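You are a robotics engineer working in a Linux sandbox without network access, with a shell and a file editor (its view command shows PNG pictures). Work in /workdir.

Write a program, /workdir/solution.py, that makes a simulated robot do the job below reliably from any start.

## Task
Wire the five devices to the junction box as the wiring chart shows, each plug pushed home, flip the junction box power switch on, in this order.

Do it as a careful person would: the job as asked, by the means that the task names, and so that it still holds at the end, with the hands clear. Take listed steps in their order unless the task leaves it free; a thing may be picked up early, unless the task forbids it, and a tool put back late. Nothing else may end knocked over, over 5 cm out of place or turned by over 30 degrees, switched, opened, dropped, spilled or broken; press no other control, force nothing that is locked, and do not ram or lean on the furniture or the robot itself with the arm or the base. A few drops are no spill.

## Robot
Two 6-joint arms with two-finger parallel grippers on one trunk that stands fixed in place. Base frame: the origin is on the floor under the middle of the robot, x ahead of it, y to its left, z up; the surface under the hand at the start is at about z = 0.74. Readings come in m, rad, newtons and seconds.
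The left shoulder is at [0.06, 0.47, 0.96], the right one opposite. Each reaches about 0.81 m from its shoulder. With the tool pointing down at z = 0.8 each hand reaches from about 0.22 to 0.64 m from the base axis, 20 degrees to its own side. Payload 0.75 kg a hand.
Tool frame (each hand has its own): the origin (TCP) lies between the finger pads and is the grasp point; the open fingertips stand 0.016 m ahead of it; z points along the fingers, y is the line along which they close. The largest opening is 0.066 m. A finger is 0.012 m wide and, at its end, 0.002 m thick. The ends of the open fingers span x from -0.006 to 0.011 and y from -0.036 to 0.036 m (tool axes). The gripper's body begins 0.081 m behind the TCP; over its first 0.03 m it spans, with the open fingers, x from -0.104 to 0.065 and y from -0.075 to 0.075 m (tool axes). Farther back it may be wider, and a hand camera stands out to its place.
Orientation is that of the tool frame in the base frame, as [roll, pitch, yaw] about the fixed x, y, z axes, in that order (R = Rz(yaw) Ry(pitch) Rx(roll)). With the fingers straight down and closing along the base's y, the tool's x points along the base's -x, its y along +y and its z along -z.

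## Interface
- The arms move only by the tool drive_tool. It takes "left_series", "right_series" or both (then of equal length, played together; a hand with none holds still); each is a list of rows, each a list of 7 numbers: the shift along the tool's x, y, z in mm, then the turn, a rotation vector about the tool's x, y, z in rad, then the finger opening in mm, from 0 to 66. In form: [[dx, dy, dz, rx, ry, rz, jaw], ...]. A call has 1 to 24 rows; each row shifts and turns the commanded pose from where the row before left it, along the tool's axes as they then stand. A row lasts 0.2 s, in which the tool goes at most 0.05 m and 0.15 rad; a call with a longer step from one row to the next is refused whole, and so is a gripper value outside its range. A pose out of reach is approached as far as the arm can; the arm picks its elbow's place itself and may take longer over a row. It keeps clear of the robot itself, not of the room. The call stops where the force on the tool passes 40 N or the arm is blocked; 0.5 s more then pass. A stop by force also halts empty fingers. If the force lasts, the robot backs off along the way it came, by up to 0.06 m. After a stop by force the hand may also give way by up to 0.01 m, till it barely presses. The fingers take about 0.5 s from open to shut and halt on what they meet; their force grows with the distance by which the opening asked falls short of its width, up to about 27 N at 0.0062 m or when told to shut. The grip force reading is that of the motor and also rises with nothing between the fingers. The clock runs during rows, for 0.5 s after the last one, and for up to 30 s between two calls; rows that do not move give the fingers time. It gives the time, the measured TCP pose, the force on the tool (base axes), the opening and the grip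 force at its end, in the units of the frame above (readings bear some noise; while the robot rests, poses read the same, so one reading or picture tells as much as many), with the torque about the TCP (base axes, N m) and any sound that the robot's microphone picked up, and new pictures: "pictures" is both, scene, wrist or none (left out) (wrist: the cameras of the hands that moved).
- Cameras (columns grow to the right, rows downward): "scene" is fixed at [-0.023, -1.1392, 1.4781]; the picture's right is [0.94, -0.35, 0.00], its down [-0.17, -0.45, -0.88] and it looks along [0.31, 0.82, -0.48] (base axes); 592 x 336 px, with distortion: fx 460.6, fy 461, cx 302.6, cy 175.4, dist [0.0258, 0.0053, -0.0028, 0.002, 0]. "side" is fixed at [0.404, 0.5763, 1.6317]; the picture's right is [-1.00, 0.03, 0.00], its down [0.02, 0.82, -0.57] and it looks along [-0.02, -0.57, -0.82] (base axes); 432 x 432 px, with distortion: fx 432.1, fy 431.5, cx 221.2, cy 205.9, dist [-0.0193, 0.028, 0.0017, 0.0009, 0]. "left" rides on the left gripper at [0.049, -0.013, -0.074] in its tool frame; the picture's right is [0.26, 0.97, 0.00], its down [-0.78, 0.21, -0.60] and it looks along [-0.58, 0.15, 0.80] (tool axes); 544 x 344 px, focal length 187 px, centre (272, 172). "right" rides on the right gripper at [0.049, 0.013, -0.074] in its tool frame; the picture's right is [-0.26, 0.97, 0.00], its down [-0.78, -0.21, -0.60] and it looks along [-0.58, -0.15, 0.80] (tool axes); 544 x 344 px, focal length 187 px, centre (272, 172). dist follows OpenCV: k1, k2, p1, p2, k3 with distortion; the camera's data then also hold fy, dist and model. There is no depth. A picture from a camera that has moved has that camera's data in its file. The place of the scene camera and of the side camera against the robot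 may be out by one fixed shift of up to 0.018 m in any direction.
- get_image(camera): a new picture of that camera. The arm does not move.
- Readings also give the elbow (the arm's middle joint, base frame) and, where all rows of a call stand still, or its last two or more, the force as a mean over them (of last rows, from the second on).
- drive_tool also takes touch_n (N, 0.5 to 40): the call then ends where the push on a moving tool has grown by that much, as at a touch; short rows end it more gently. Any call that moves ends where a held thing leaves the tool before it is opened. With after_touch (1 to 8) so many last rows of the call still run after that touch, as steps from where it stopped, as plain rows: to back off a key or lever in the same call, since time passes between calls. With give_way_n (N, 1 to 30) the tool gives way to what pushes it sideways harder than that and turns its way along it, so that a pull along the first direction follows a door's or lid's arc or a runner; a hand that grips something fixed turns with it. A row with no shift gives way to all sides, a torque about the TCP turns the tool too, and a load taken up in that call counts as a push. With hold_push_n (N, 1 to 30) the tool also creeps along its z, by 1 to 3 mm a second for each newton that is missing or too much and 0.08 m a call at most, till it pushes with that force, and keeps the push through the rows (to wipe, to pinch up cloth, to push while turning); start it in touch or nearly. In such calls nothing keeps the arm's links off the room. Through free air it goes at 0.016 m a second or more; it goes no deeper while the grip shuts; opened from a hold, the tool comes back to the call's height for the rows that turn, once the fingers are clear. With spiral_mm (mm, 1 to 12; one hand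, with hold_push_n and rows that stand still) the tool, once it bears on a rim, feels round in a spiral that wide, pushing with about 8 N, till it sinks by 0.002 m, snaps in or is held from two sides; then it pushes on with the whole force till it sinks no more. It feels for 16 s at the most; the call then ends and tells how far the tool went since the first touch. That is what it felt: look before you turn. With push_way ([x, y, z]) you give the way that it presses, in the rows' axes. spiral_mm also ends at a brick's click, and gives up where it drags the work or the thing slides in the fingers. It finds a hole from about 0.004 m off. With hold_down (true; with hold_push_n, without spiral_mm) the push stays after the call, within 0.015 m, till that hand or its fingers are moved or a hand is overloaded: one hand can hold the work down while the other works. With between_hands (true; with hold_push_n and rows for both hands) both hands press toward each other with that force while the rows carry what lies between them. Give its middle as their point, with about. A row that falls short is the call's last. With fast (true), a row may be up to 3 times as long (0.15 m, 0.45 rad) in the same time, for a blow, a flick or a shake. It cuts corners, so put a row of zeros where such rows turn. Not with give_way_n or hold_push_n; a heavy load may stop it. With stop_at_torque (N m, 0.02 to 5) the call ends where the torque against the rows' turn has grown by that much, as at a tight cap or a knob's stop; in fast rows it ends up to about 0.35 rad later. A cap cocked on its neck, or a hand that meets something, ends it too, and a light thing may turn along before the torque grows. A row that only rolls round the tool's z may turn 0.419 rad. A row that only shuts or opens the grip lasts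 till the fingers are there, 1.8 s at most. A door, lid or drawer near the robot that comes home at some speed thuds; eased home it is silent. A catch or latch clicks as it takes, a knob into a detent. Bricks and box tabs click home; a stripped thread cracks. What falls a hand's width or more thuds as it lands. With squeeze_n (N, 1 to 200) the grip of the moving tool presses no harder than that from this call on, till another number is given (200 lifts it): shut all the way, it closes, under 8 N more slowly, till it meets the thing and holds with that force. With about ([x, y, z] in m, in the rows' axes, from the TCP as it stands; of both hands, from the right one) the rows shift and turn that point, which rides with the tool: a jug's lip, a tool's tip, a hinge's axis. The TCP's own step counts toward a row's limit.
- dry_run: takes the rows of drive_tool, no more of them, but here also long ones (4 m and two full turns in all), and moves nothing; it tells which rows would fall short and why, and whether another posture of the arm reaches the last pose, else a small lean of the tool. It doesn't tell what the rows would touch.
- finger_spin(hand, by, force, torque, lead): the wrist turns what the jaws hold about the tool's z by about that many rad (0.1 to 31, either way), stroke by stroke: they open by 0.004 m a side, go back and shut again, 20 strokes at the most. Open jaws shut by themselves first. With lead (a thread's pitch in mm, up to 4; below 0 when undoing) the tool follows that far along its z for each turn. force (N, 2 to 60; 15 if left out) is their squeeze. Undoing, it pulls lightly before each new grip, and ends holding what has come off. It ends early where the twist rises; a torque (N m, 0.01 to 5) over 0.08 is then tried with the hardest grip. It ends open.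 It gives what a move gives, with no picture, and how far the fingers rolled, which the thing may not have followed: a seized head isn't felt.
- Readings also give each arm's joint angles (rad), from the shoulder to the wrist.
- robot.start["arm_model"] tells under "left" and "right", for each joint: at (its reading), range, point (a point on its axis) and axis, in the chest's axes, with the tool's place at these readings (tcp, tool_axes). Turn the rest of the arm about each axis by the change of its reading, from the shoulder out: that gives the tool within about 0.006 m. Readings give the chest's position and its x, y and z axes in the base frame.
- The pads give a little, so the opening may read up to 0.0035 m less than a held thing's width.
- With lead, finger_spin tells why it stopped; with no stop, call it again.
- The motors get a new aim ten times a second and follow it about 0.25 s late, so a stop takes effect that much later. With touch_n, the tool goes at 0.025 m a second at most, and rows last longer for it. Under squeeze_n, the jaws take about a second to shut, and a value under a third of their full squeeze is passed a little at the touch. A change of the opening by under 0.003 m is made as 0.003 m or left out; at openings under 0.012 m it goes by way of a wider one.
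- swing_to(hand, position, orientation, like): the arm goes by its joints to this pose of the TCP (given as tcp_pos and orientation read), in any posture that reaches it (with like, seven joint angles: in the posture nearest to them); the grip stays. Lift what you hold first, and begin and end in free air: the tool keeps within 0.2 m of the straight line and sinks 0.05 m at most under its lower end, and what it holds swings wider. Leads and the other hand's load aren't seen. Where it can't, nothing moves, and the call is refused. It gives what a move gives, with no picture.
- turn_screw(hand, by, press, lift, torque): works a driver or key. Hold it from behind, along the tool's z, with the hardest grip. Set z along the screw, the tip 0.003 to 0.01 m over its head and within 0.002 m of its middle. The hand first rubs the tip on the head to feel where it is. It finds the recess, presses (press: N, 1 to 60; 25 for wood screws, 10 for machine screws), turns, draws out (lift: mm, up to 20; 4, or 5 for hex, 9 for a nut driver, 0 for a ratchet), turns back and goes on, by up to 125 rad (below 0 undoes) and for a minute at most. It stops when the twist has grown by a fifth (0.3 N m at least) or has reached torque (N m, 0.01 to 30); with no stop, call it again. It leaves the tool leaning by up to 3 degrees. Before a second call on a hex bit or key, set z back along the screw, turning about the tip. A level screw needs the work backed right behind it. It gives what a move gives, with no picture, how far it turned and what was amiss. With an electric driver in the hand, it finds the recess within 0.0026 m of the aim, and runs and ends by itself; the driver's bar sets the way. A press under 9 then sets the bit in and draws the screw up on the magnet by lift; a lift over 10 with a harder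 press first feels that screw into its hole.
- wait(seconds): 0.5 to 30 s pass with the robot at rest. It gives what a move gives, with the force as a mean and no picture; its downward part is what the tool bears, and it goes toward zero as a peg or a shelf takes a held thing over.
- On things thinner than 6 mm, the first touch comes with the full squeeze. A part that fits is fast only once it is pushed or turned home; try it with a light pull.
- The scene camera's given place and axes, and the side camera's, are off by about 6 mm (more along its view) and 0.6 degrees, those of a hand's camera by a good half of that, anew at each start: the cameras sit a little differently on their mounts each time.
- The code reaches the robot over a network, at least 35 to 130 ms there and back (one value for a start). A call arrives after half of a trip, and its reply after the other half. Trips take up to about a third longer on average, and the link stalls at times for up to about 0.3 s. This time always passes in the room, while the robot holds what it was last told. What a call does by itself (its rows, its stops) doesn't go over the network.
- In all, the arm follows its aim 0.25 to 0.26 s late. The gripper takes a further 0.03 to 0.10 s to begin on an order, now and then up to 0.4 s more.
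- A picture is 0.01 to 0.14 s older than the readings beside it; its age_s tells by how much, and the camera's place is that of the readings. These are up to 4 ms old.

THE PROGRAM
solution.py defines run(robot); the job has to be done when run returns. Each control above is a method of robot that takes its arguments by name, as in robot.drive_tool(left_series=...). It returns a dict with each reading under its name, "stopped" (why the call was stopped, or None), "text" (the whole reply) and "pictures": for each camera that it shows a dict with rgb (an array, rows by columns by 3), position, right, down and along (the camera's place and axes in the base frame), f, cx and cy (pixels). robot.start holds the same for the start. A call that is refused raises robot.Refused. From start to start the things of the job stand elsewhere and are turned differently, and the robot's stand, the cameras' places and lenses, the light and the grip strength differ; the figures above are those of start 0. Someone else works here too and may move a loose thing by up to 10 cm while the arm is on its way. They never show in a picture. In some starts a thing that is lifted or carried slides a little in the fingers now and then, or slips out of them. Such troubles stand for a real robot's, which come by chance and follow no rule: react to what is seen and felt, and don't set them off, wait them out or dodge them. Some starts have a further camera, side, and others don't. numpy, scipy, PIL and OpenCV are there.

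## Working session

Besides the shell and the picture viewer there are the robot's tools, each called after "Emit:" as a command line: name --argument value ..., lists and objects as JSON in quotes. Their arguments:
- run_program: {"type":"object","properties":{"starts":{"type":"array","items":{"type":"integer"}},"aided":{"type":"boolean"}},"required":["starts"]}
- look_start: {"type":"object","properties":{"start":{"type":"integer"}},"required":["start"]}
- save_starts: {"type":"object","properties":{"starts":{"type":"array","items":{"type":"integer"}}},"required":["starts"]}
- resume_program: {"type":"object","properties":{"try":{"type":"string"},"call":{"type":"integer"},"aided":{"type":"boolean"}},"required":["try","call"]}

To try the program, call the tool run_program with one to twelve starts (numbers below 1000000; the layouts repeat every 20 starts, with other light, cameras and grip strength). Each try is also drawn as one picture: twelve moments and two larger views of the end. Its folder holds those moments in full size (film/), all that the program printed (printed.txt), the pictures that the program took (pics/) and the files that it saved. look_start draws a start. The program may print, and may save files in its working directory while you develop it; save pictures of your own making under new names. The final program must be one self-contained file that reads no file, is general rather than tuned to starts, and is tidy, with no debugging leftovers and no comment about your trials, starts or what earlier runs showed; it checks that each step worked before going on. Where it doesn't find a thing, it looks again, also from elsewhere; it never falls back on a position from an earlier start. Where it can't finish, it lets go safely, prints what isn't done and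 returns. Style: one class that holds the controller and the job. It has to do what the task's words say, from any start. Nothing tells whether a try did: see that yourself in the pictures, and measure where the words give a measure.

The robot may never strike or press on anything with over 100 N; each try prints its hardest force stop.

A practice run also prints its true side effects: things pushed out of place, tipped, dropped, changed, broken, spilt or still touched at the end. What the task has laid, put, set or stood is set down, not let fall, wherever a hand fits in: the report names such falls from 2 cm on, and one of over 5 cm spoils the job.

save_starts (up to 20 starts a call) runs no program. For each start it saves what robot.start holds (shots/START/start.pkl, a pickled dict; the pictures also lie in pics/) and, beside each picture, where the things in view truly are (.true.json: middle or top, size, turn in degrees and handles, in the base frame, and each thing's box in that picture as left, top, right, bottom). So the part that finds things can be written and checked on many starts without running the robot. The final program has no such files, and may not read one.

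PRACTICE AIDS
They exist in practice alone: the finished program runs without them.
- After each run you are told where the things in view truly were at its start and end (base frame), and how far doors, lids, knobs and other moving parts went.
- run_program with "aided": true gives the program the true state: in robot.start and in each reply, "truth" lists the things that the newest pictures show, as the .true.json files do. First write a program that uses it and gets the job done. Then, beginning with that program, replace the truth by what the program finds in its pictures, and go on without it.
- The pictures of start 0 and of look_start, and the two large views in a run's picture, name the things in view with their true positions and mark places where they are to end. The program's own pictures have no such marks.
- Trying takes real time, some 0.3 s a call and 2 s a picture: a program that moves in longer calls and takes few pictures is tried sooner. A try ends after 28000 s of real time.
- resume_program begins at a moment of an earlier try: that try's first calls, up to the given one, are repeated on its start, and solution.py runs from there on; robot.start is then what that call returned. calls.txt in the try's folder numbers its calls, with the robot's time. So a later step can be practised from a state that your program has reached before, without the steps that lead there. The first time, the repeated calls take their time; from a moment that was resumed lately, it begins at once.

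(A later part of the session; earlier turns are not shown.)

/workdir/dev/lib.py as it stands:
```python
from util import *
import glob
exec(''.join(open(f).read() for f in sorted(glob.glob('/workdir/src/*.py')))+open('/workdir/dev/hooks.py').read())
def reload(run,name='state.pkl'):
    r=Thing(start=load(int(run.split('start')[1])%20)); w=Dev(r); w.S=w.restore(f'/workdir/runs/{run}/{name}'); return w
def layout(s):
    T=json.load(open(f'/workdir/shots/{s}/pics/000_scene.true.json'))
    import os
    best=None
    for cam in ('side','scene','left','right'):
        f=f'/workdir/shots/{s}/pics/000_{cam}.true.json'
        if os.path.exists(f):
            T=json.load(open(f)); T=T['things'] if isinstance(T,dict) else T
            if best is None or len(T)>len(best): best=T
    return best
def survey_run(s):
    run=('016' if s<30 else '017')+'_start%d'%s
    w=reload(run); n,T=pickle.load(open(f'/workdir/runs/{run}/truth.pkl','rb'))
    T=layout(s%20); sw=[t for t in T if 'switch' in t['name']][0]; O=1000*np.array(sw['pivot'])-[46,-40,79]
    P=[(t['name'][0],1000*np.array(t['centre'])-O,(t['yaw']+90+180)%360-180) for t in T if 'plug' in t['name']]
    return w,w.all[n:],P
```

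```bash
cd /workdir; cat src/c_plugs.py; cat src/a_geom.py; cat dev/e42.py dev/hooks.py dev/mk.sh dev/final.sh dev/rp.py dev/sub.py
```

```text
# ---------------------------------------------------------------- plugs

KINDS = ("yellow", "black")
RADII = {"yellow": (4.0, 7.0, 6.5), "black": (5.5, 8.2, 7.7)}  # of the tip, the metal ring and the body
BENCH_EDGE = -248.0
TOUCH, HOME = -24.0, -14.0  # where a plug's middle is as its tip meets the socket, and when it is home


def on_bench(points):
    x, y = points[..., 0], points[..., 1]
    return (x > BENCH_EDGE + 3) & (x < 140) & (np.abs(y) < 580) & ((x < -8) | (y > 270) | (y < -329))


def direction(heading, rise=0.0):
    return np.stack(np.broadcast_arrays(np.cos(heading) * np.cos(rise), np.sin(heading) * np.cos(rise), np.sin(rise)), -1)


def colour_maps(view, hidden):
    """For each pixel: how far it is bare bench, yellow, black or metal; all 0 where it is hidden."""
    pixels = np.stack(np.meshgrid(*map(np.arange, hidden.shape[::-1])), -1)
    bench = on_bench(on_level(view, pixels, 0)) & (hidden < 0.5) & (rays(view, pixels)[..., 2] < -0.3)
    usual = np.median(view.rgb[bench if bench.any() else hidden < 0.5], axis=0).astype(np.uint8)
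    ground = cv2.medianBlur(np.where(bench[..., None], view.rgb, usual), 2 * int(32 * view.f / max(view.place[2], 80)) + 1)
    rgb, ground = view.rgb + np.float32(12), ground + np.float32(12)
    light = np.log(rgb[..., 2] / ground[..., 2])
    warmth = (np.log(rgb[..., 0] / ground[..., 0]) - light) / np.maximum(np.log(ground[..., 2] / ground[..., 0]), 0.2)
    strange = np.hypot(light / np.where(light < 0, 0.8, 0.3), np.maximum(warmth, 0) / 0.45)
    yellow = np.clip((rgb[..., :2].min(2) - rgb[..., 2]) / rgb.max(2) / 0.5 - 0.1, 0, 1)
    grey = np.clip((strange - 0.55) / 0.9, 0, 1) * (1 - yellow)
    metal = grey * np.clip((light + 0.55) / 0.6, 0, 1)
    return (np.dstack([1 - yellow - grey, yellow, grey - metal, metal]) * (1 - hidden[..., None])).astype(np.float32)


def plug_pattern(kind):
    """Points on and about a plug (along it, across it, toward the camera), their parts and the colours that suit."""
    tip, ring, body = RADII[kind]
    black, beside_black = (0, 0, 1, 0.55), (1, 0.8, 0, 0.3)
    own, beside = ((0, 1, 0, 0), (1, 0, 0.8, 0.8)) if kind == "yellow" else (black, beside_black)
    rows = []
    for part, stations, radii, colour, about in ((0, np.linspace(-12.5, 4.7, 7), body, own, beside),
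                                                 (1, (-22, -19, -16), (3.0, 3.5, 4.0), own, beside),
                                                 (2, (7.5, 10.5, 13.5), ring, (0.1, 0, 0.15, 1), (1, 0.6, 0.6, 0)),
                                                 (3, (18.5, 20.5, 22.5), tip, black, beside_black)):
        for s, r in np.broadcast(stations, radii):
            rows += [(s, u, np.sqrt(r * r - u * u), part, *colour) for u in np.linspace(1 - r, r - 1, 5)]
            rows += [(s, u, 0, 4, *about) for u in (-r - 3, -r - 1.2, r + 1.2, r + 3)]
    rows += [(s, u, tip / 2, 4, *beside_black) for s in (28, 30) for u in (-3, 0, 3)]
    rows += [(s, 0, 1, 1, *own) for s in (-26, -29)]
    rows = np.array(rows, np.float32)
    parts = rows[:, 3:4] == np.arange(5)
    return Thing(points=rows[:, :3], colours=rows[:, 4:], parts=(parts / parts.sum(0)).astype(np.float32))


PATTERNS = {kind: plug_pattern(kind) for kind in KINDS}
PART_WEIGHTS = np.array([0.28, 0.09, 0.22, 0.11, 0.30])  # body, boot, ring, tip, surroundings


def plug_fit(view, kind, poses):
    """How well plugs at these poses (x, y, z, heading, rise) explain the view, and what share of them it shows."""
    pattern = PATTERNS[kind]
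    along = direction(poses[:, 3], poses[:, 4])
    across = unit(np.cross(along, view.place - poses[:, :3]))
    points = poses[:, None, :3] + pattern.points @ np.stack([along, across, np.cross(across, along)], 1)
    seen = sample(view.maps, project(view, points))
    shown = seen.sum(-1) @ pattern.parts
    fits = (seen * pattern.colours).sum(-1) @ pattern.parts + 0.5 * (1 - shown)
    return np.exp(np.log(0.05 + 0.95 * fits) @ PART_WEIGHTS), shown @ PART_WEIGHTS


def climb(score, start, spread, rounds=9, count=160):
    """The values near start with the best score, by drawing ever closer samples about the best ones."""
    random = np.random.default_rng(0)
    middle, cover = np.array(start, float), np.diag(np.square(spread))
    for _ in range(rounds):
        tried = np.vstack([middle, random.multivariate_normal(middle, cover, count)])
        best = tried[np.argsort(-score(tried))[:count // 8]]
        cover = 0.15 * cover + 0.85 * (best - middle).T @ (best - middle) / len(best)
        middle = best.mean(0)
    return middle


def fit_plug(views, kind, pose, spread):
    """The plug near this pose that fits the views best; nearer views count more."""
    shares = np.array([plug_fit(view, kind, np.array([pose]))[1][0] for view in views])
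    weights = np.array([np.linalg.norm(view.place - pose[:3]) ** -2 for view in views]) * shares ** 2 * (shares > 0.6)
    if not weights.any():
        return Thing(kind=kind, pose=np.array(pose), score=0.0, socket=None)
    rest = RADII[kind][1]

    def fit(poses):
        return sum(w * plug_fit(view, kind, poses)[0] for view, w in zip(views, weights / weights.sum()) if w)

    def lying(poses):
        height = poses[:, 2] - rest
        return -0.012 * np.log1p((height / 2.5) ** 2 + (poses[:, 4] / 0.08) ** 2) - 0.02 * np.maximum(-height, 0)

    pose = climb(lambda poses: fit(poses) + lying(poses), pose, spread)
    score = float(fit(pose[None])[0])
    if pose[2] < rest + 3:
        pose[2], pose[4] = rest, 0.0
    return Thing(kind=kind, pose=pose, score=score, socket=None)


def plug_guesses(view, kind):
    """Rough poses of what looks like a plug of this kind on the bench, the likeliest first."""
    cells = np.stack(np.meshgrid(np.arange(-250, 140, 3.0), np.arange(-580, 580, 3.0), [RADII[kind][1]]), -1)[:, :, 0]
    seen = sample(view.maps, project(view, cells))
    thick = cv2.blur(seen @ PATTERNS[kind].colours[0], (3, 3))
    cells = cells[(thick > 0.62) & on_bench(cells) & (unit(view.place - cells)[..., 2] > 0.55)][:1300]
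    if not len(cells):
        return []
    headings = np.radians(np.arange(0, 360, 15))
    poses = np.array([(*(cell + 3 * along), heading, 0)
                      for cell in cells for heading, along in zip(headings, direction(headings))])
    scores = np.concatenate([plug_fit(view, kind, poses[k:k + 1000])[0] for k in range(0, len(poses), 1000)])
    guesses = []
    while scores.max() > 0.58:
        guesses.append((scores.max(), poses[scores.argmax()]))
        scores[np.linalg.norm(poses[:, :3] - guesses[-1][1][:3], axis=1) < 13] = 0
    return guesses


def paint_out(view, plug, colour):
    """Fills the plug's outline in the view's colour maps."""
    ends = plug.pose[:3] + np.outer((-20, 20), direction(*plug.pose[3:]))
    width = 2 * RADII[plug.kind][1] * view.f / max((plug.pose[:3] - view.place) @ view.axes[:, 2], 30)
    a, b = np.clip(project(view, ends), -9999, 9999).round().astype(int)
    mask = cv2.line(np.zeros(view.maps.shape[:2], np.uint8), tuple(a), tuple(b), 1, int(width) + 1) > 0
    view.maps[mask] = view.maps[mask].sum(-1, keepdims=True) * np.float32(colour)


def find_plugs(views, least=0.67):
    """The loose plugs that the views show."""
    views = [Thing(**{**vars(view), "maps": view.maps.copy()}) for view in views]
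    guesses = [(score, kind, view, pose) for view in views for kind in KINDS for score, pose in plug_guesses(view, kind)]
    plugs = []
    for _, kind, view, pose in sorted(guesses, key=lambda g: -g[0]):
        if plug_fit(view, kind, pose[None])[0] < 0.55:
            continue
        plug = fit_plug(views, kind, pose, (2, 2, 1, 0.1, 0.04))
        if plug.score < least + 0.05:
            ray = view.place - pose[:3]
            higher = [fit_plug(views, kind, pose + np.r_[ray / ray[2] * height, 0, 0], (3, 3, 6, 0.1, 0.3))
                      for height in (14, 32)]
            plug = max([plug] + [p for p in higher if p.score > plug.score + 0.06], key=lambda p: p.score)
        if plug.score > least and on_bench(plug.pose):
            plugs.append(plug)
            for other in views:
                paint_out(other, plug, (0.6, 0.1, 0.2, 0.1))
    return plugs


def seated_plug(name):
    y, kind, _ = SOCKETS[name]
    return Thing(kind=kind, pose=np.array([HOME, y, SOCKET_Z, 0, 0]), score=1.0, socket=name)


def seat_gap(view, name, hidden):
    """How clearly the view shows a plug's ring at this socket, and how far that stands out (mm); None if unseen."""
    y, kind, _ = SOCKETS[name]
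    _, ring, body = RADII[kind]
    middle = np.array([HOME + 6, y, SOCKET_Z])
    across = unit(np.cross(X, view.place - middle))
    gaps = np.arange(-4, 11, 0.5)
    arcs = np.array([[s * X + r * (np.sin(a) * across + np.cos(a) * np.cross(across, X))
                      for s in stations for a in np.linspace(-0.9, 0.9, 7)]
                     for r, stations in ((body, (-1, -2, -3.5, -7)), (ring, (1, 2, 3.5, 6)))])
    pixels = project(view, middle + arcs.reshape(-1, 3) - gaps[:, None, None] * X)
    if sample(hidden, pixels[4:-8], 1.0).max() > 0.1 or unit(view.place - middle)[2] < 0.5:
        return None
    rgb = sample(view.rgb, pixels).reshape(len(gaps), 2, -1, 3) + 12.0
    level = np.log(rgb[..., 2] / rgb[..., 0] if kind == "yellow" else rgb.mean(-1)).mean(-1)
    step = level[:, 1] - level[:, 0]
    return step.max(), gaps[step.argmax()]
"""Wires five devices to the junction box as the chart shows, then switches the box on.

The hand cameras find the panel and calibrate the arms on it. The leads are found on the bench, sorted so that none gets
under another, and plugged in by feel till each plug snaps home.
"""
import functools
import heapq
import itertools
from types import SimpleNamespace as Thing

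import cv2
import numpy as np
from scipy.spatial.transform import Rotation

HANDS = ("left", "right")
JOINTS = [0, 1, 3, 4, 5, 6]
X, Y, Z = np.eye(3)

# The panel's frame (mm): the origin is on the bench under socket X3, x points into the sockets, z up.
SOCKET_Z = 46.0
SOCKETS = {  # y, the kind of plug that fits, the colour of the face about it
    "light barrier": (205.4, "yellow", (15, 45, 130)),
    "gripper valve": (138.3, "black", (70, 40, 15)),
    "X1": (72.0, "yellow", (20, 26, 32)),
    "X2": (36.0, "yellow", (20, 26, 32)),
    "X3": (0.0, "yellow", (20, 26, 32)),
    "X4": (-36.0, "black", (20, 26, 32)),
    "X5": (-72.0, "black", (20, 26, 32)),
    "cylinder switch": (-138.3, "yellow", (20, 26, 32)),
    "pressure switch": (-205.4, "yellow", (10, 75, 115)),
    "signal lamp": (-270.5, "black", (130, 135, 135)),
}
CHART = {"X1": "cylinder switch", "X2": "light barrier", "X3": "pressure switch",
         "X4": "signal lamp", "X5": "gripper valve"}
PARTNER = {**CHART, **{device: port for port, device in CHART.items()}}
HOLE_RADIUS = {"yellow": 4.2, "black": 5.7}
BOX_TOP = 76.2
ROCKER_END = np.array([36.0, -40.0, 85.0])
POWER_LAMP = np.array([47.0, -76.5, 78.5])


# ---------------------------------------------------------------- geometry

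def unit(v):
    return v / np.maximum(np.linalg.norm(v, axis=-1, keepdims=True), 1e-12)


def rotation(vector):
    return cv2.Rodrigues(np.asarray(vector, float))[0]


def rotation_vector(matrix):
    return Rotation.from_matrix(matrix).as_rotvec()


def attitude(yaw=0.0, pitch=0.0, roll=0.0):
    """Tool axes: fingers down, leaned ahead by pitch, rolled about the heading, turned by yaw (degrees)."""
    return Rotation.from_euler("yxz", [-pitch, roll, yaw], degrees=True).as_matrix() @ np.diag([-1.0, 1.0, -1.0])


def forward(arm, q):
    """Tool place and axes, and a point and the direction of each joint's axis (base frame)."""
    turn, shift, points, axes = np.eye(3), np.zeros(3), [], []
    for point, axis, angle in zip(arm.points, arm.axes, q - arm.at):
        points.append(turn @ point + shift)
        axes.append(turn @ axis)
        turn = turn @ rotation(axis * angle)
        shift = points[-1] - turn @ point
    return turn @ arm.tcp + shift, turn @ arm.tool, np.array(points), np.array(axes)


def jacobian(place, points, axes):
    return np.vstack([np.cross(axes, place - points).T, axes.T])


def inverse(arm, place, axes, q):
    """Joint angles near q that put the tool at this pose (base frame), or None."""
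    q = np.array(q, float)
    for _ in range(40):
        p, r, points, directions = forward(arm, q)
        error = np.r_[(place - p) / 300, rotation_vector(axes @ r.T)]
        if np.abs(error).max() < 2e-6:
            return q
        j = jacobian(p, points, directions) / np.array([300, 300, 300, 1, 1, 1])[:, None]
        step = np.linalg.solve(j.T @ j + 1e-6 * np.eye(6), j.T @ error)
        q += step * min(1.0, 0.4 / np.abs(step).max())
        q[2] = max(q[2], 0.02)
    return None


def project(view, points):
    """The pixels at which the view shows these points."""
    q = (np.asarray(points, float) - view.place) @ view.axes
    return q[..., :2] / np.maximum(q[..., 2:], 1e-3) * view.f + view.centre


def rays(view, pixels):
    q = (np.asarray(pixels, float) - view.centre) / view.f
    return unit(np.concatenate([q, np.ones_like(q[..., :1])], -1) @ view.axes.T)


def on_level(view, pixels, height):
    """The points at this height that these pixels show."""
    r = rays(view, pixels)
    return view.place + r * (height - view.place[2]) / r[..., 2:]


def pixel_gradient(view, points):
    """How the pixels of these points change with the points' coordinates."""
    q = (points - view.place) @ view.axes
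    g = np.zeros(q.shape[:-1] + (2, 3))
    g[..., 0, 0] = g[..., 1, 1] = view.f / q[..., 2]
    g[..., 2] = -view.f * q[..., :2] / q[..., 2:] ** 2
    return g @ view.axes.T


def sample(image, pixels, border=0.0):
    """The image's values at these pixels, interpolated."""
    flat = np.asarray(pixels, np.float32)
    flat = flat.reshape(-1, flat.shape[-2], 2)
    out = cv2.remap(image, flat, None, cv2.INTER_LINEAR, borderValue=(border,) * 4)
    return out.reshape(np.shape(pixels)[:-1] + image.shape[2:])


def peak(score):
    """The best value of a score map and its place (column, row) to a fraction of a cell."""
    row, column = np.unravel_index(np.argmax(score), score.shape)
    place = np.array([column, row], float)
    for k, line, i in ((0, score[row], column), (1, score[:, column], row)):
        if 0 < i < len(line) - 1:
            place[k] += 0.5 * (line[i - 1] - line[i + 1]) / min(line[i - 1] - 2 * line[i] + line[i + 1], -1e-9)
    return float(score[row, column]), place

def run(robot):
    w = resume(robot, '037_start80', 503); t0 = time.time()
    try: print(w.wire())
    except Exception: w.log(traceback.format_exc()); print('EXCEPTION')
    w.dump(); print(open('log.txt').read()[:2500])

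import pickle, time, sys, traceback
np.set_printoptions(precision=1, suppress=True, linewidth=170, floatmode='maxprec')
def ip(pose): return '(%.0f,%.0f,%.0f h%.0f r%.0f)' % (*pose[:3], (np.degrees(pose[3]) + 180) % 360 - 180, np.degrees(pose[4]))
class Dev(Wiring):
    def __init__(self, robot):
        self.all = []; self.trace = []; self.O = None; self.calls = 0; self.marks_ = {}; self.logf = None
        super().__init__(robot)
    def log(self, *a):
        with open('log.txt', 'a') as f: print('%5.0f #%d' % (self.reply['t'], self.calls), *a, file=f)
    def look(self, arm, *a, **k):
        v = super().look(arm, *a, **k); self.calls += 1; self.all.append(v); v.t = self.reply['t']; v.n = len(self.all) - 1; v.seated = set(self.seated); v.tag = sys._getframe(1).f_code.co_name
        if v.tag == 'look_at_bench': v.tag = sys._getframe(2).f_code.co_name
        self.all[-1] = Thing(**{k: x for k, x in vars(v).items() if k not in ('tone', 'picture')})
        return v
    def take_readings(self, reply):
        super().take_readings(reply); self.calls += reply is not self.robot.start
        self.trace.append(dict(t=reply['t'], n=self.calls, text=reply['text'], q=[a.q.copy() for a in self.arms], F=[a.force for a in self.arms], gap=[a.gap for a in self.arms], aims=[getattr(a,'aim',None) for a in self.arms], jaws=[a.jaw for a in self.arms], seated=set(self.seated), nv=len(self.all)))
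        heard = reply['text'].partition('heard:')[2].split('\n')[0]
        if reply.get('stopped') or (heard and heard.strip() not in ('snap', 'click')): self.log('   !!', sys._getframe(3).f_code.co_name, (reply.get('stopped') or '')[:130], heard)
    def dump(self, name='state.pkl'):
        arms = self.arms
        V = [Thing(**{k: x for k, x in vars(v).items() if k not in ('tone', 'picture', 'maps', 'soft', 'post')}) for v in self.all]
        pickle.dump(dict(views=V, arms=arms, origin=self.origin, heading=self.heading, trace=self.trace, sight=[(v.n, a, b) for v, a, b in self.sightings], marks=self.marks_), open(name, 'wb'))
    def mark(self):
        self.marks_[self.calls] = dict(seated=set(self.seated), aims=[a.aim for a in self.arms], jaws=[a.jaw for a in self.arms], n=len(self.all))
    def restore(self, name):
        S = pickle.load(open(name, 'rb')); self.arms = S['arms']; self.origin = S['origin']; self.heading = S['heading']
        for n, _, _ in S['sight']: S['views'][n].tone = tone(S['views'][n].rgb)
        self.all = list(S['views']); self.sightings = [(S['views'][n], a, b) for n, a, b in S['sight']]
        return S
    def report(self):
        e = np.concatenate([np.linalg.norm(project(v, a) - b, axis=1) for v, a, b in self.sightings if len(a)])
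        self.log('calibrated', np.percentile(e, [50, 90, 99]).round(2).tolist(), self.origin)
    def truth(self, cam='scene'):
        if 'truth' not in self.robot.start: return []
        d = self.robot.get_image(camera=cam); self.calls += 1; T = d['truth']; T = T['things'] if isinstance(T, dict) else T
        sw = [t for t in T if 'switch' in t['name']]
        if sw: self.O = 1000 * np.array(sw[0]['pivot']) - [46, -40, 79]
        return [np.r_[1000 * np.array(t['centre']) - self.O, np.radians(t['yaw'] + 90), np.radians(t['tilt'] - 90)] for t in T if 'plug' in t['name']] if self.O is not None else []
    def held(self, arm, tag):
        T = self.truth(); p, R = self.pose(arm)
        if T:
            q = min(T, key=lambda q: np.linalg.norm(q[:3] - p)); self.log('   ', tag, ip(q), 'in hand', R.T @ (q[:3] - p), 'gap %.1f' % arm.gap)
    def find_leads(self):
        self.mark(); n = len(self.all); L = super().find_leads()
        self.log('survey', len(self.all) - n, 'views', L and ['%s %s %s %.2f' % (l.kind[0], l.plugs[0].socket or ip(l.plugs[0].pose), ip(l.plugs[1].pose), l.fit) for l in L], 'min %.2f' % min([p.score for l in L or [] for p in l.plugs] + [1]))
        return L
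    def connect(self, plug, name):
        self.log('CONNECT', name, ip(plug.pose)); ok = super().connect(plug, name)
        if not ok: self.log('   FAILED', name)
        return ok
    def take(self, arm, plug, hold, *a):
        h = super().take(arm, plug, hold, *a); self.log('    take', arm.hand, '%.0f' % np.degrees(np.arcsin(hold[1][0, 2])), 'flip' * bool(hold[1][0, 0] > 0), None if h is None else h[0], 'tcp', self.pose(arm)[0], 'gap %.1f' % arm.gap, 'F', arm.force)
        if h is not None: self.held(arm, 'taken')
        return h
    def lay_down(self, arm, plug, hold, spot):
        self.log('    LAY', spot is None or ip(spot)); return super().lay_down(arm, plug, hold, spot)
    def shift(self, plug, spot=None, name=None):
        self.log('STAGE' if name else 'CLEAR', ip(plug.pose)); ok = super().shift(plug, spot, name)
        if not ok: self.log('   FAILED shift')
        return ok
    def line_up(self, arm, mouth):
        n = self.calls; ok = super().line_up(arm, mouth); self.lined = (self.calls - n, self.pose(arm)[0] - mouth[0]); self.mouth = mouth[0]; self.held(arm, 'before'); self.look(arm); self.shoves = []
        if not ok: self.log('    MISS line_up', *self.lined)
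        return ok
    def shove(self, arm, axes, force):
        ok = super().shove(arm, axes, force); d = self.pose(arm)[0] - self.mouth; self.shoves.append('%d:%.1f' % (force, d[0]) + ('/%.0f' % d[2] if abs(d[2]) > 0.9 else '')); return ok
    def rock(self, arm, axes, rise):
        self.shoves.append('r%+d' % rise); return super().rock(arm, axes, rise)
    def enter(self, arm, mouth):
        t = super().enter(arm, mouth)
        if t is None: self.log('    MISS', *self.lined, *self.shoves, self.pose(arm)[0] - mouth[0])
        else: self.shoves.insert(0, 'n%d t%.1f' % (self.lined[0], t - mouth[0][0]))
        return t
    def work_home(self, arm, *a):
        ok = super().work_home(arm, *a); self.log('    push', *self.shoves, 'SNAP' * ok); self.shoves = []
        if not ok: self.held(arm, 'STUCK')
        return ok
    def push_in(self, arm, plug, hold, name, roll):
        ok = super().push_in(arm, plug, hold, name, roll); T = self.truth() if ok else []
        P = [ip(q) for q in T if q[2] > 38 and abs(q[0] + 14) > 1.2]
        if P: self.log('    PROUD', *P)
        return ok
    def press_switch(self):
        k = self.calls; ok = super().press_switch(); self.log('switch', self.calls - k, ok); return ok
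    def drag(self, plug):
        n = self.calls; ok = super().drag(plug); self.log('    DRAG', self.calls - n, ok); return ok
    def reseat(self, name, gap):
        self.log('RESEAT', name, gap); super().reseat(name, gap)
    def find_panel(self):
        ok = super().find_panel()
        if ok: self.report()
        return ok
    def check_seats(self):
        s = set(self.seated); n = len(self.all); r = super().check_seats(); self.log('seats', len(self.all) - n, 'views; lost', s - self.seated, 'proud', r); return r
    def say(self, arm, tag=''):
        p, R = self.pose(arm)
        extra = [l for l in self.reply['text'].split('\n') if not l.startswith(('left', 'right', 'chest', 't:'))]
        self.log(tag, p, Rotation.from_matrix(R @ np.diag([-1., 1, -1])).as_euler('yxz', degrees=True), 'F', arm.force, 'gap', arm.gap, self.reply['stopped'], extra)
def resume(robot, run, call, name='state.pkl'):
    w = Dev.__new__(Dev); w.robot = robot; w.marks = landmarks(); w.trace = []; w.heard = ''; w.unsnapped = set(); w.doubt = False; w.clearings = 0; w.laid = np.full(2, np.inf); w.posts = []; w.views = []; w.leads = []; w.setbacks = 0; w.O = None; w.marks_ = {}; w.calls = call
    S = w.restore('/workdir/runs/%s/%s' % (run, name)); m = S['marks'].get(call) or [dict(t, n=t['nv']) for t in S['trace'] if t['n'] == call][0]; w.seated = m['seated']; w.all = w.all[:m['n']]
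    for a, aim, jaw in zip(w.arms, m['aims'], m['jaws']): a.aim, a.jaw, a.trim, a.astray = aim, jaw, np.zeros(3), False
    w.take_readings(robot.start)
    return w
#!/bin/bash
cd /workdir; cat src/*.py dev/hooks.py dev/$1.py > solution.py; python3 -m py_compile solution.py
#!/bin/bash
cd /workdir; python3 - <<'P'
import glob,re
s=''.join(open(f).read() for f in sorted(glob.glob('/workdir/src/*.py')))
s=re.sub(r'\n{2,}(# -{20,} )',r'\n\n\n\1',s); s=re.sub(r'\n{4,}','\n\n\n',s)
open('/workdir/solution.py','w').write(s.rstrip()+'\n\n\ndef run(robot):\n    Wiring(robot).run()\n')
P
python3 -m py_compile solution.py; wc solution.py
from lib import *
# replay perception+plan: rp.py run t_end_of_survey [nviews]
def replay(w, t, nv=99):
    k=max(v.n for v in w.all if v.t<=t+0.6 and v.tag=='survey'); ids=[]
    while w.all[k].tag in('survey','check_seats') and len(ids)<18:
        if w.all[k].tag=='survey': ids.insert(0,k)
        k-=1
    V=[w.all[k] for k in ids[:nv]]; w.seated=set(V[0].seated)
    for v in V:
        v.tone=tone(v.rgb); v.maps=colour_maps(v,w.hidden(v))
        for name in w.seated: paint_out(v,seated_plug(name),(0,0,0,0))
        v.soft=cv2.GaussianBlur(v.maps,(0,0),0.6)
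    plugs=sorted(find_plugs(V),key=lambda p:-p.score); print(len(V),'views',[p.kind[0]+ip(p.pose)+'%.2f'%p.score for p in plugs]); L=[]
    for kind in KINDS:
        e=w.empty_sockets(kind); begun=[seated_plug(n) for n in w.seated if SOCKETS[n][1]==kind and PARTNER[n] not in w.seated]
        f=[p for p in plugs if p.kind==kind]
        L+=pair_up(V,begun+f[:e+1],(e-len(begun))//2)
    w.views,w.leads=V,L
    return V,L
def show(w,V,L,name='rp'):
    pts=np.stack(np.meshgrid(np.arange(560,-560,-1.),np.arange(60,-300,-1.),[2.5]),-1)[:,:,0][...,[1,0,2]]
    c=colours_at(V,pts); im=(c@np.array([[90,140,200],[255,230,0],[0,0,0],[255,255,255]])+(1-c.sum(-1,keepdims=True))*np.array([120,60,60])).clip(0,255).astype(np.uint8).copy()
    for i,l in enumerate(L):
        if l.path is not None:
            for p in l.path: cv2.circle(im,(int(560-p[1]),int(60-p[0])),1,(255,0,0),-1)
        for p in l.plugs: cv2.putText(im,str(i),(int(560-p.pose[1])+8,int(60-p.pose[0])),0,0.5,(255,0,255),1)
    return im
if __name__=='__main__':
    w=reload(sys.argv[1]); [setattr(a,'rest',a.at.copy()) for a in w.arms]; ims=[]
    for t in sys.argv[2].split(','):
        V,L=replay(w,float(t),int(sys.argv[3]) if len(sys.argv)>3 else 99); ims.append(show(w,V,L))
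        print([('%s %s %s %.2f'%(l.kind[0],l.plugs[0].socket or ip(l.plugs[0].pose),ip(l.plugs[1].pose),l.fit)) for l in L])
        if len(L)*2==10-len(w.seated):
            above={(i,k) for (i,a),(k,b) in itertools.permutations(enumerate(L),2) if lies_on(V,a,b)}; lanes=[w.lanes_for(l) for l in L]
            n,goal=plan_work(L,above,set(CHART)-w.seated,lanes); print('above',above,'plan',n,goal if isinstance(goal,str) else goal.middle,[[int(t.middle) for _,t in l] for l in lanes][n])
    save('rp',np.vstack(ims))
def sub(f,a,b):
    f=[x for x in __import__('glob').glob('/workdir/src/*.py')+['/workdir/dev/hooks.py'] if f in x][0]
    s=open(f).read(); assert s.count(a)==1,(f,a,s.count(a)); open(f,'w').write(s.replace(a,b))
def between(f,a,b,new):
    f=[x for x in __import__('glob').glob('/workdir/src/*.py')+['/workdir/dev/hooks.py'] if f in x][0]
    s=open(f).read(); i=s.index(a); k=s.index(b,i); open(f,'w').write(s[:i]+new+s[k:])
```

```bash
cd /workdir; cat src/d_ctrl.py src/e_setup.py src/c_zhand.py; cat dev/e15.py; cat dev/bad.sh dev/lg.sh dev/q3.py
```

```text
# ---------------------------------------------------------------- the robot

# How far a joint's aim must lead it (rad): against its sag, and through its friction, which grows with its load.
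SAG_PER_LOAD = np.array([0.0, 0.018, 0.019, 0.085, 0.080, 0.0])
PLAY = np.array([0.0039, 0.0004, 0.0080, 0.0021, 0.0014, 0.0053])
PLAY_PER_LOAD = np.array([0.0, 0.0112, 0.0, 0.0, 0.0, 0.0])
STIFFNESS = np.array([82.0, 250.0, 250.0, 52.0, 130.0, 20.0])  # N m a rad
OFFSET_SPREAD = np.radians([2.0, 1.0, 1.0, 3.0, 3.0, 3.0])
LONGEST_REACH = 592.0
BODY_FRONT = 242.0  # the robot keeps the middle of a hand ahead of this x of the base frame
TRAVEL_HEIGHT = 135.0
CARRY_HEIGHT = 70.0
BENCH_CELLS = np.array([(x, y, 7.0) for x in range(-280, 121, 10) for y in range(-520, 521, 10)
                        if x < -15 or not -335 < y < 275])


class Wiring:
    """Wires the devices to the junction box and switches it on. Lengths are in mm, in the panel's frame."""

    def __init__(self, robot):
        self.robot = robot
        self.marks = landmarks()
        self.sightings, self.posts, self.views, self.leads = [], [], [], []
        self.seated, self.unsnapped, self.doubt, self.heard = set(), set(), False, ""
        self.setbacks = self.clearings = 0
        self.laid = np.full(2, np.inf)
        self.origin, self.heading = np.array([0.0, 0.0, 740.0]), 0.0
        self.arms = [self.build_arm(hand) for hand in HANDS]
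        self.take_readings(robot.start)
        for arm in self.arms:
            arm.aim, arm.rest = forward(arm, arm.q)[:2], arm.q.copy()

    def build_arm(self, hand):
        start = self.robot.start
        model = start["arm_model"][hand]
        chest = 1000 * np.array(start["chest position"])
        picture = start["pictures"][hand]
        tool = Rotation.from_euler("xyz", start[hand + "_orientation"]).as_matrix()
        return Thing(
            hand=hand, side=1 if hand == "left" else -1, jaw=66.0, astray=False,
            at=np.array(model["at"])[JOINTS], limits=np.array(model["range"])[JOINTS],
            points=1000 * np.array(model["point"])[JOINTS] + chest, axes=unit(np.array(model["axis"])[JOINTS]),
            tcp=1000 * np.array(model["tcp"]) + chest,
            tool=Rotation.from_matrix(np.array(model["tool_axes"]).T).as_matrix(),
            offsets=np.zeros(6), trim=np.zeros(3), lens_shift=np.zeros(6), q=None,
            mount=(1000 * tool.T @ (picture["position"] - np.array(start[hand + "_tcp_pos"])),
                   tool.T @ Rotation.from_matrix(np.c_[picture["right"], picture["down"], picture["along"]]).as_matrix()))

    # ------------------------------------------------------------ readings and frames

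    def take_readings(self, reply):
        self.reply = reply
        sounds = reply["text"].partition("heard:")[2].split("\n")[0]
        self.heard += sounds
        self.doubt |= "pop" in sounds
        for arm in self.arms:
            q = np.array(reply[arm.hand + "_joint angles"])[JOINTS]
            place = 1000 * np.array(reply[arm.hand + "_tcp_pos"])
            finer = inverse(arm, place, Rotation.from_euler("xyz", reply[arm.hand + "_orientation"]).as_matrix(), q)
            arm.q = finer if finer is not None and np.abs(finer - q).max() < 0.004 else q
            arm.gap = 1000 * reply[arm.hand + "_finger_gap"]
            arm.force = np.array(reply[arm.hand + "_wrist_force"])

    def to_panel(self, place, axes):
        back = rotation(-self.heading * Z)
        return back @ (place - self.origin), back @ axes

    def to_base(self, place, axes):
        turn = rotation(self.heading * Z)
        return turn @ place + self.origin, turn @ axes

    def pose(self, arm, q=None):
        """Where the tool truly is, now or at these joint readings."""
        return self.to_panel(*forward(arm, (arm.q if q is None else q) + arm.offsets)[:2])

    def joints_for(self, arm, place, axes, near=None, spare=False):
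        """The joint readings at which the tool truly has this pose; None if it is out of reach, or with spare nearly so."""
        place, axes = self.to_base(np.asarray(place, float), axes)
        wrist = place - np.linalg.norm(arm.tcp - arm.points[4]) * axes[:, 2]
        if np.linalg.norm(wrist - arm.points[1]) > LONGEST_REACH - 4 * spare:
            return None
        q = inverse(arm, place, axes, (arm.q if near is None else near) + arm.offsets)
        if q is None:
            return None
        q -= arm.offsets
        place, axes = forward(arm, q)[:2]
        steady = q[4] > 0.28 and abs(q[3]) < 1.0 if spare else q[4] > 0.15  # a nearly straight wrist swings about
        clear = place[0] - 90 * axes[0, 2] > BODY_FRONT + 8 * spare
        return q if steady and clear and np.all((q > arm.limits[:, 0] + 0.05) & (q < arm.limits[:, 1] - 0.05)) else None

    def look(self, arm):
        picture = self.robot.get_image(camera=arm.hand)["pictures"][arm.hand]
        view = Thing(arm=arm, q=arm.q.copy(), gap=arm.gap, rgb=picture["rgb"], tone=tone(picture["rgb"]), f=picture["f"],
                     centre=np.array([picture["cx"], picture["cy"]]) - 0.5)
        return self.place_view(view)

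    def place_view(self, view):
        place, axes = self.pose(view.arm, view.q)
        mount = self.in_hand(view)
        view.place, view.axes = place + axes @ mount.place, axes @ mount.axes
        return view

    @staticmethod
    def in_hand(view):
        """The view with the camera's pose in the tool frame."""
        place, axes = view.arm.mount
        shift = view.arm.lens_shift
        return Thing(**{**vars(view), "place": place + shift[:3], "axes": rotation(shift[3:]) @ axes})

    def hidden(self, view, margin=4):
        return finger_mask(self.in_hand(view), view.gap, margin)

    # ------------------------------------------------------------ calibration

    def calibrate_mount(self, views):
        """Finds how the camera sits on the hand from the outline of the open fingers."""
        view = self.in_hand(views[0])
        view.tone = np.median([v.tone for v in views], axis=0)
        share = fit_mount(view, view.gap)
        if share > 0.6:
            view.arm.mount, view.arm.lens_shift = (view.place, view.axes), np.zeros(6)
        return share > 0.6

    def sight_marks(self, view, reach, least=0.7):
        """The places and pixels of the landmarks that the view shows."""
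        hidden = self.hidden(view)
        found = [(mark.middle, match_decal(view, mark, reach, hidden)) for mark in self.marks]
        found = [(point, match[1]) for point, match in found if match and match[0] > least]
        return np.array([f[0] for f in found]).reshape(-1, 3), np.array([f[1] for f in found]).reshape(-1, 2)

    def calibrate(self, tolerance=1.0):
        """Fits the joints' zero offsets, the cameras' mounts and the panel's place to the landmarks seen."""
        lens = [0.7, 0.7, 0.7, 0.005, 0.005, 0.005]
        prior = 1 / np.r_[OFFSET_SPREAD, lens, OFFSET_SPREAD, lens, 500, 500, 4, 0.02] ** 2
        for scale in (8, 4, 2, 1, 1):
            state = np.concatenate([np.r_[a.offsets, a.lens_shift] for a in self.arms] + [self.origin, [self.heading]])
            normal, pull = np.diag(prior), -prior * (state - np.r_[np.zeros(24), state[24:26], 740, 0])
            for view, points, pixels in self.sightings:
                self.place_view(view)
                _, tool, joint_points, joint_axes = forward(view.arm, view.q + view.arm.offsets)
                joint_points, joint_axes = (np.array(v) for v in zip(*map(self.to_panel, joint_points, joint_axes)))
                tool, back = rotation(-self.heading * Z) @ tool, rotation(-self.heading * Z)
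                motion = np.zeros((len(points), 28, 3))
                k = 12 * self.arms.index(view.arm)
                motion[:, k:k + 6] = -np.cross(joint_axes, points[:, None] - joint_points)
                motion[:, k + 6:k + 9] = -tool.T
                motion[:, k + 9:k + 12] = -np.cross(tool.T, (points - view.place)[:, None])
                motion[:, 24:27] = back.T
                motion[:, 27] = np.cross(Z, points)
                j = np.einsum("nij,nkj->nik", pixel_gradient(view, points), motion).reshape(-1, 28)
                error = pixels - project(view, points)
                weight = np.repeat(1 / (1 + (error ** 2).sum(1) / (scale * tolerance) ** 2), 2)
                normal += j.T @ (j * weight[:, None])
                pull += j.T @ (weight * error.ravel())
            state += np.linalg.solve(normal, pull)
            for arm, values in zip(self.arms, state[:24].reshape(2, 12)):
                arm.offsets, arm.lens_shift = values[:6], values[6:]
            self.origin, self.heading = state[24:27], state[27]
        for view, _, _ in self.sightings:
            self.place_view(view)

    def acquire(self, view):
        """Finds the panel in a view whose pose may be out by some degrees; gives the landmarks seen and the origin."""
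        raw = Thing(**vars(view))
        raw.place, raw.axes = self.to_base(view.place, view.axes)
        score, guess, origin = find_box_top(raw, self.hidden(view))
        guess.place = guess.place - origin
        for reach in (6, 4, 3):
            points, pixels = self.sight_marks(guess, reach, 0.65)
            if score < 0.5 or len(points) < 5:
                return None
            resect(guess, points, pixels, reach / 3)
        good = np.linalg.norm(project(guess, points) - pixels, axis=1) < 1.5
        return (points[good], pixels[good], origin) if good.sum() >= 6 else None

    # ------------------------------------------------------------ motion

    def rows_to(self, arm, place, axes, stride):
        """Rows that take the arm's aim straight to this pose (base frame)."""
        start, now = arm.aim
        turn = rotation_vector(now.T @ axes)
        count = max(1, int(np.ceil(max(np.linalg.norm(place - start), 332 * np.linalg.norm(turn)) / stride)))
        rows = []
        for _ in range(count):
            rows.append([float(v) for v in (*(now.T @ (place - start) / count), *(turn / count), arm.jaw)])
            now = now @ rotation(turn / count)
        arm.aim = place, axes
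        return rows

    @staticmethod
    def aim_for(arm, q, before, push=None):
        """The aim (base frame) that brings the joints from before to q and has the tool exert push (N) there."""
        place, tool, points, axes = forward(arm, q)
        load = np.zeros(6)
        for point, mass, count in ((points[2], 0.5, 2), (points[4], 1.0, 3), (points[4] + 100 * tool[:, 2], 1.0, 6)):
            load[:count] += mass * (np.cross(point - points[:count], -Z) * axes[:count]).sum(1) / 1000
        lead = np.clip((q - before) / 0.0008, -1, 1) * (PLAY + PLAY_PER_LOAD * np.abs(load)) - SAG_PER_LOAD * load
        if push is not None:
            lead += jacobian(place, points, axes)[:3].T @ push / 1000 / STIFFNESS
        return forward(arm, q + lead)[:2]

    def rows_for_joints(self, arm, q, before, push=None, stride=49):
        place, axes = self.aim_for(arm, q, before, push)
        return self.rows_to(arm, place + arm.trim, axes, stride)

    def play(self, arm, rows, **options):
        """Runs the rows; False if the robot stopped them, which leaves the arm's aim uncertain."""
        for k in range(0, len(rows), 24):
            self.take_readings(self.robot.drive_tool(**{arm.hand + "_series": rows[k:k + 24]}, **options))
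            if self.reply["stopped"]:
                arm.aim, arm.astray = self.aim_for(arm, arm.q, arm.q), True
                return False
        return True

    def path(self, arm, poses, step, start=None):
        """Joint readings along straight lines through these poses, or None if one is out of reach."""
        joints = [arm.q if start is None else self.joints_for(arm, *start)]
        start, now = start or self.pose(arm)
        for place, axes in poses:
            place, turn = np.asarray(place, float), rotation_vector(axes @ now.T)
            count = max(1, int(np.ceil(max(np.linalg.norm(place - start) / step, np.linalg.norm(turn) / (step / 300)))))
            for share in np.arange(1, count + 1) / count:
                if joints[-1] is not None:
                    between = start + share * (place - start), rotation(share * turn) @ now
                    joints.append(self.joints_for(arm, *between, joints[-1]))
            start, now = place, axes
        return None if joints[-1] is None else joints

    def move(self, arm, *poses, step=35.0, start=None, push=None):
        """Goes through these poses. Given the start it was last sent to, no joint turns back to mend a small miss."""
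        joints = self.path(arm, poses, step, start)
        return joints is not None and self.play(
            arm, [row for before, q in zip(joints, joints[1:]) for row in self.rows_for_joints(arm, q, before, push)])

    def swing(self, arm, place, axes):
        """Goes to this pose (base frame) by the joints, after which the arm's aim is known exactly."""
        try:
            self.take_readings(self.robot.swing_to(
                hand=arm.hand, position=(place / 1000).tolist(),
                orientation=Rotation.from_matrix(axes).as_euler("xyz").tolist(), like=self.reply[arm.hand + "_joint angles"]))
        except self.robot.Refused:
            return
        arm.astray = bool(self.reply["stopped"])
        arm.aim = self.aim_for(arm, arm.q, arm.q) if arm.astray else (place, axes)

    def regain_aim(self, arm):
        """Makes an aim that a stop left uncertain exact again; the hand has to be in free air."""
        if arm.astray:
            self.swing(arm, *arm.aim)

    def grip(self, arm, opening):
        arm.jaw = float(opening)
        self.play(arm, [[0.0] * 6 + [arm.jaw]] * 2)

    # ------------------------------------------------------------ finding the panel

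    def rest_pose(self, arm):
        return self.to_panel(np.array([270.0, 440.0 * arm.side, 1010.0]), attitude(0, 10))

    def reachable(self, arm, place, yaw, pitch):
        """A pose near this one that the arm reaches, rolled toward its shoulder if need be."""
        for back, roll in itertools.product(range(0, 300, 25), (0, 12, 24)):
            pose = np.array(place, float) + back * arm.side * Y, attitude(yaw, pitch, -roll * arm.side)
            if self.joints_for(arm, *pose) is not None:
                return pose
        return self.rest_pose(arm)

    def find_panel(self):
        """Finds the panel and calibrates both arms on it."""
        for arm in self.arms:
            self.swing(arm, *self.to_base(*self.rest_pose(arm)))
        for arm in self.arms:
            views = [self.look(arm)]
            for x, y, z, pitch in ((430, 90, 950, 20), (400, 0, 940, 25), (430, 170, 930, 20), (380, -60, 980, 10)):
                self.move(arm, self.reachable(arm, self.to_panel(np.array([x, y * arm.side + 40, z]), Z)[0], 0, pitch))
                views.append(self.look(arm))
                self.calibrate_mount(views)
                found = self.acquire(self.place_view(views[-1]))
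                if found:
                    break
            else:
                return False
            if not self.sightings:
                self.origin = found[2]
            self.sightings.append((views[-1], *found[:2]))
            self.calibrate(3)
            self.calibrate()
            for x, y, z, yaw, pitch in ((-45, 40, 150, 12, 22), (-45, -20, 95, 0, 35), (-45, 70, 85, -15, 35),
                                        (-45, 190, 85, 0, 30), (-45, 200, 150, -25, 20), (-60, 200, 250, 15, 0)):
                self.move(arm, self.reachable(arm, (x, y * arm.side, z), yaw * arm.side, pitch))
                views.append(self.look(arm))
                self.sightings.append((views[-1], *self.sight_marks(views[-1], 9)))
                self.calibrate()
            self.calibrate_mount(views)
            self.calibrate()
            self.move(arm, self.rest_pose(arm))
        self.sightings = [(view, *self.sight_marks(view, 3)) for view, _, _ in self.sightings]
        self.calibrate()
        return True


# ---------------------------------------------------------------- room for the hand

# The panel's parts and the chart, as opposite corners.
FIXTURES = np.array([[(-5, -324, -50), (135, 265, 7)], [(-6, -305, 0), (0, 240, 29)], [(0, -295, 0), (134, 226, 120)],
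                     [(140, -250, 0), (300, 250, 280)]], float)
FINGERTIP, FINGER_FRONT = np.array([(8.3, 0, 16), (-2.3, 0, 16)])  # the corners of the fingers' ends
HAND_BLOCKS = [((-38, -78, -100), (25, 78, -74)), ((40, -36, -95), (65, 36, -70)), ((-105, -26, -138), (-38, 26, -97))]


@functools.lru_cache
def hand_points(gap):
    """Points all over the hand (tool frame)."""
    shares = np.linspace(0, 1, 7)[:, None]
    points = [a + shares * (b - a) for side, part in itertools.product((1, -1), FINGER_PARTS)
              for a, b in itertools.combinations(finger_corners(part, side, gap), 2)]
    points += [np.array(list(itertools.product(*np.linspace(low, high, 6).T))) for low, high in HAND_BLOCKS]
    return np.concatenate(points)


def clearance(points, seated):
    """How near the points come to the panel and to the plugs in these sockets."""
    beyond = np.maximum(FIXTURES[:, None, 0] - points, points - FIXTURES[:, None, 1])
    nearest = np.linalg.norm(np.maximum(beyond, 0), axis=-1).min()
    for y, kind, _ in map(SOCKETS.get, seated):
        for length, radius in ((20, RADII[kind][2]), (40, 3.0)):
            axis = np.clip(points, (HOME - length, y, SOCKET_Z), (0, y, SOCKET_Z))
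            nearest = min(nearest, np.linalg.norm(points - axis, axis=1).min() - radius)
    return nearest


def plug_axes(pose):
    return rotation(pose[3] * Z) @ rotation(-pose[4] * Y)


def hold_for(kind, pitch, yaw=0, back=0):
    """The tool's place and axes in the frame of a plug that it has taken off the bench at this pitch and yaw."""
    lean = np.radians(pitch)
    reach = 16 * np.cos(lean) + max(8.3 * np.sin(lean), -2.3 * np.sin(lean)) + 0.5
    return np.array([-1 - back - 16 * np.sin(lean) * np.cos(np.radians(yaw)), 0, reach - RADII[kind][1]]), attitude(yaw, pitch)


def tool_at(hold, pose, roll=0.0):
    """The tool's pose when the held plug has this pose and is rolled about its axis (degrees)."""
    axes = plug_axes(pose) @ rotation(np.radians(roll) * X)
    return np.asarray(pose[:3], float) + axes @ hold[0], axes @ hold[1]


def raised(pose, height):
    return pose[0] + height * Z, pose[1]


def ahead(pose, length):
    return pose[0] + length * X, pose[1]
def run(robot):
    w = Dev(robot); t0 = time.time()
    try: w.run()
    except Exception: w.log(traceback.format_exc()); print('EXCEPTION')
    w.log('END', sorted(set(SOCKETS) - w.seated), 'real %.0f' % (time.time() - t0), [ip(q) for q in w.truth() if abs(q[0] + 14) > 1.5 or q[2] < 40])
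    w.dump()
#!/bin/bash
# only the notable lines: bad.sh run...
for r in "$@"; do echo "== $r"; grep -E "!!|FAILED|MISS|STUCK|PROUD|STAGE|DRAG|RESEAT|END|views None|lost \{|proud \{.[A-Za-z]| r[+-][0-9]+ [0-9]+:|switch [0-9]+ False|Error" /workdir/runs/$r/log.txt | cut -c1-130 | tr -s ' '; done
#!/bin/bash
# compact view of logs: lg.sh run...
for r in "$@"; do echo "== $r"; grep -v -E "survey|taken|before" /workdir/runs/$r/log.txt | cut -c1-170 | tr -s ' '; done
from lib import *
# usage: run t0 t1 [tags]  -> tile of views
w=reload(sys.argv[1]); t0,t1=map(float,sys.argv[2:4]); tags=sys.argv[4].split(',') if len(sys.argv)>4 else None
V=[v for v in w.all if t0<=v.t<=t1 and (not tags or v.tag in tags)]; ims=[]
s=1.5 if len(V)<=4 else 1
for v in V:
    im=flip(up(gamma(v.rgb,0.7),s)); cv2.putText(im,'%d %s %.0f'%(v.n,v.tag,v.t),(5,20),0,0.6,(255,0,0),2); ims.append(im)
save('q',tile(ims,2 if len(V)<=4 else 3))
```

```bash
cd /workdir/dev; ./lg.sh 040_start112 | tail -45; grep survey ../runs/040_start112/log.txt | tail -14 | cut -c1-200; python3 rp.py 040_start112 720
```

```text
 860 #643 FAILED shift
 860 #643 FAILED gripper valve
 897 #675 CONNECT gripper valve (-9,-48,8 h51 r0)
 897 #675 STAGE (-9,-48,8 h51 r0)
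 926 #685 DRAG 10 True
 926 #685 FAILED shift
 926 #685 FAILED gripper valve
 961 #717 CONNECT gripper valve (-8,-276,8 h130 r0)
 961 #717 STAGE (-8,-276,8 h130 r0)
 961 #717 DRAG 0 False
 961 #717 FAILED shift
 961 #717 FAILED gripper valve
 1006 #749 CONNECT gripper valve (-11,-24,8 h-86 r0)
 1006 #749 DRAG 0 False
 1006 #749 STAGE (-11,-24,8 h-86 r0)
 1006 #749 DRAG 0 False
 1006 #749 FAILED shift
 1006 #749 FAILED gripper valve
 1052 #782 CONNECT gripper valve (-9,-86,16 h90 r16)
 1052 #782 STAGE (-9,-86,16 h90 r16)
 1082 #792 DRAG 10 True
 1082 #792 FAILED shift
 1082 #792 FAILED gripper valve
 1085 #796 CONNECT gripper valve (-10,-246,8 h138 r0)
 1085 #796 STAGE (-10,-246,8 h138 r0)
 1085 #796 DRAG 0 False
 1085 #796 FAILED shift
 1085 #796 FAILED gripper valve
 1124 #827 CONNECT gripper valve (-13,55,8 h135 r0)
 1124 #827 STAGE (-13,55,8 h135 r0)
 1124 #827 DRAG 0 False
 1124 #827 FAILED shift
 1124 #827 FAILED gripper valve
 1167 #859 CONNECT gripper valve (-10,218,8 h-89 r0)
 1167 #859 STAGE (-10,218,8 h-89 r0)
 1167 #859 DRAG 0 False
 1167 #859 FAILED shift
 1167 #859 FAILED gripper valve
 1180 #863 CONNECT gripper valve (-9,-172,30 h-75 r-40)
 1180 #863 STAGE (-9,-172,30 h-75 r-40)
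 1199 #873 DRAG 10 True
 1199 #873 FAILED shift
 1199 #873 FAILED gripper valve
 1215 #883 seats 4 views; lost set() proud {}
 1218 #884 END ['gripper valve'] real 1336 []
  533 #410 survey 5 views ['y (-124,-413,7 h-23 r0) (-81,-305,7 h-22 r0) 0.80', 'b (-103,389,8 h5 r0) (-101,490,8 h-0 r0) 0.65'] min 0.80
  580 #448 survey 4 views ['y X3 (-132,-219,7 h-65 r0) 0.78', 'b (-103,389,8 h4 r0) (-101,489,8 h-1 r0) 0.55'] min 0.81
  648 #500 survey 4 views ['b (-104,389,8 h4 r0) (-102,489,8 h0 r0) 0.55'] min 0.80
  720 #560 survey 15 views ['b X5 (-10,49,8 h-90 r0) 0.43'] min 0.61
  769 #593 survey 15 views ['b X5 (-9,-48,8 h50 r0) 0.12'] min 0.60
  833 #634 survey 15 views ['b X5 (-8,-48,8 h54 r0) 0.13'] min 0.60
  897 #675 survey 15 views ['b X5 (-9,-48,8 h51 r0) 0.15'] min 0.61
  961 #717 survey 15 views ['b X5 (-8,-276,8 h130 r0) 0.32'] min 0.63
 1006 #749 survey 15 views ['b X5 (-11,-24,8 h-86 r0) 0.40'] min 0.60
 1052 #782 survey 15 views ['b X5 (-9,-86,16 h90 r16) 0.25'] min 0.62
 1085 #796 survey 2 views ['b X5 (-10,-246,8 h138 r0) 0.27'] min 0.67
 1124 #827 survey 14 views ['b X5 (-13,55,8 h135 r0) 0.42'] min 0.62
 1167 #859 survey 15 views ['b X5 (-10,218,8 h-89 r0) 0.00'] min 0.61
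 1180 #863 survey 2 views ['b X5 (-9,-172,30 h-75 r-40) 0.31'] min 0.72
15 views []
[]
```

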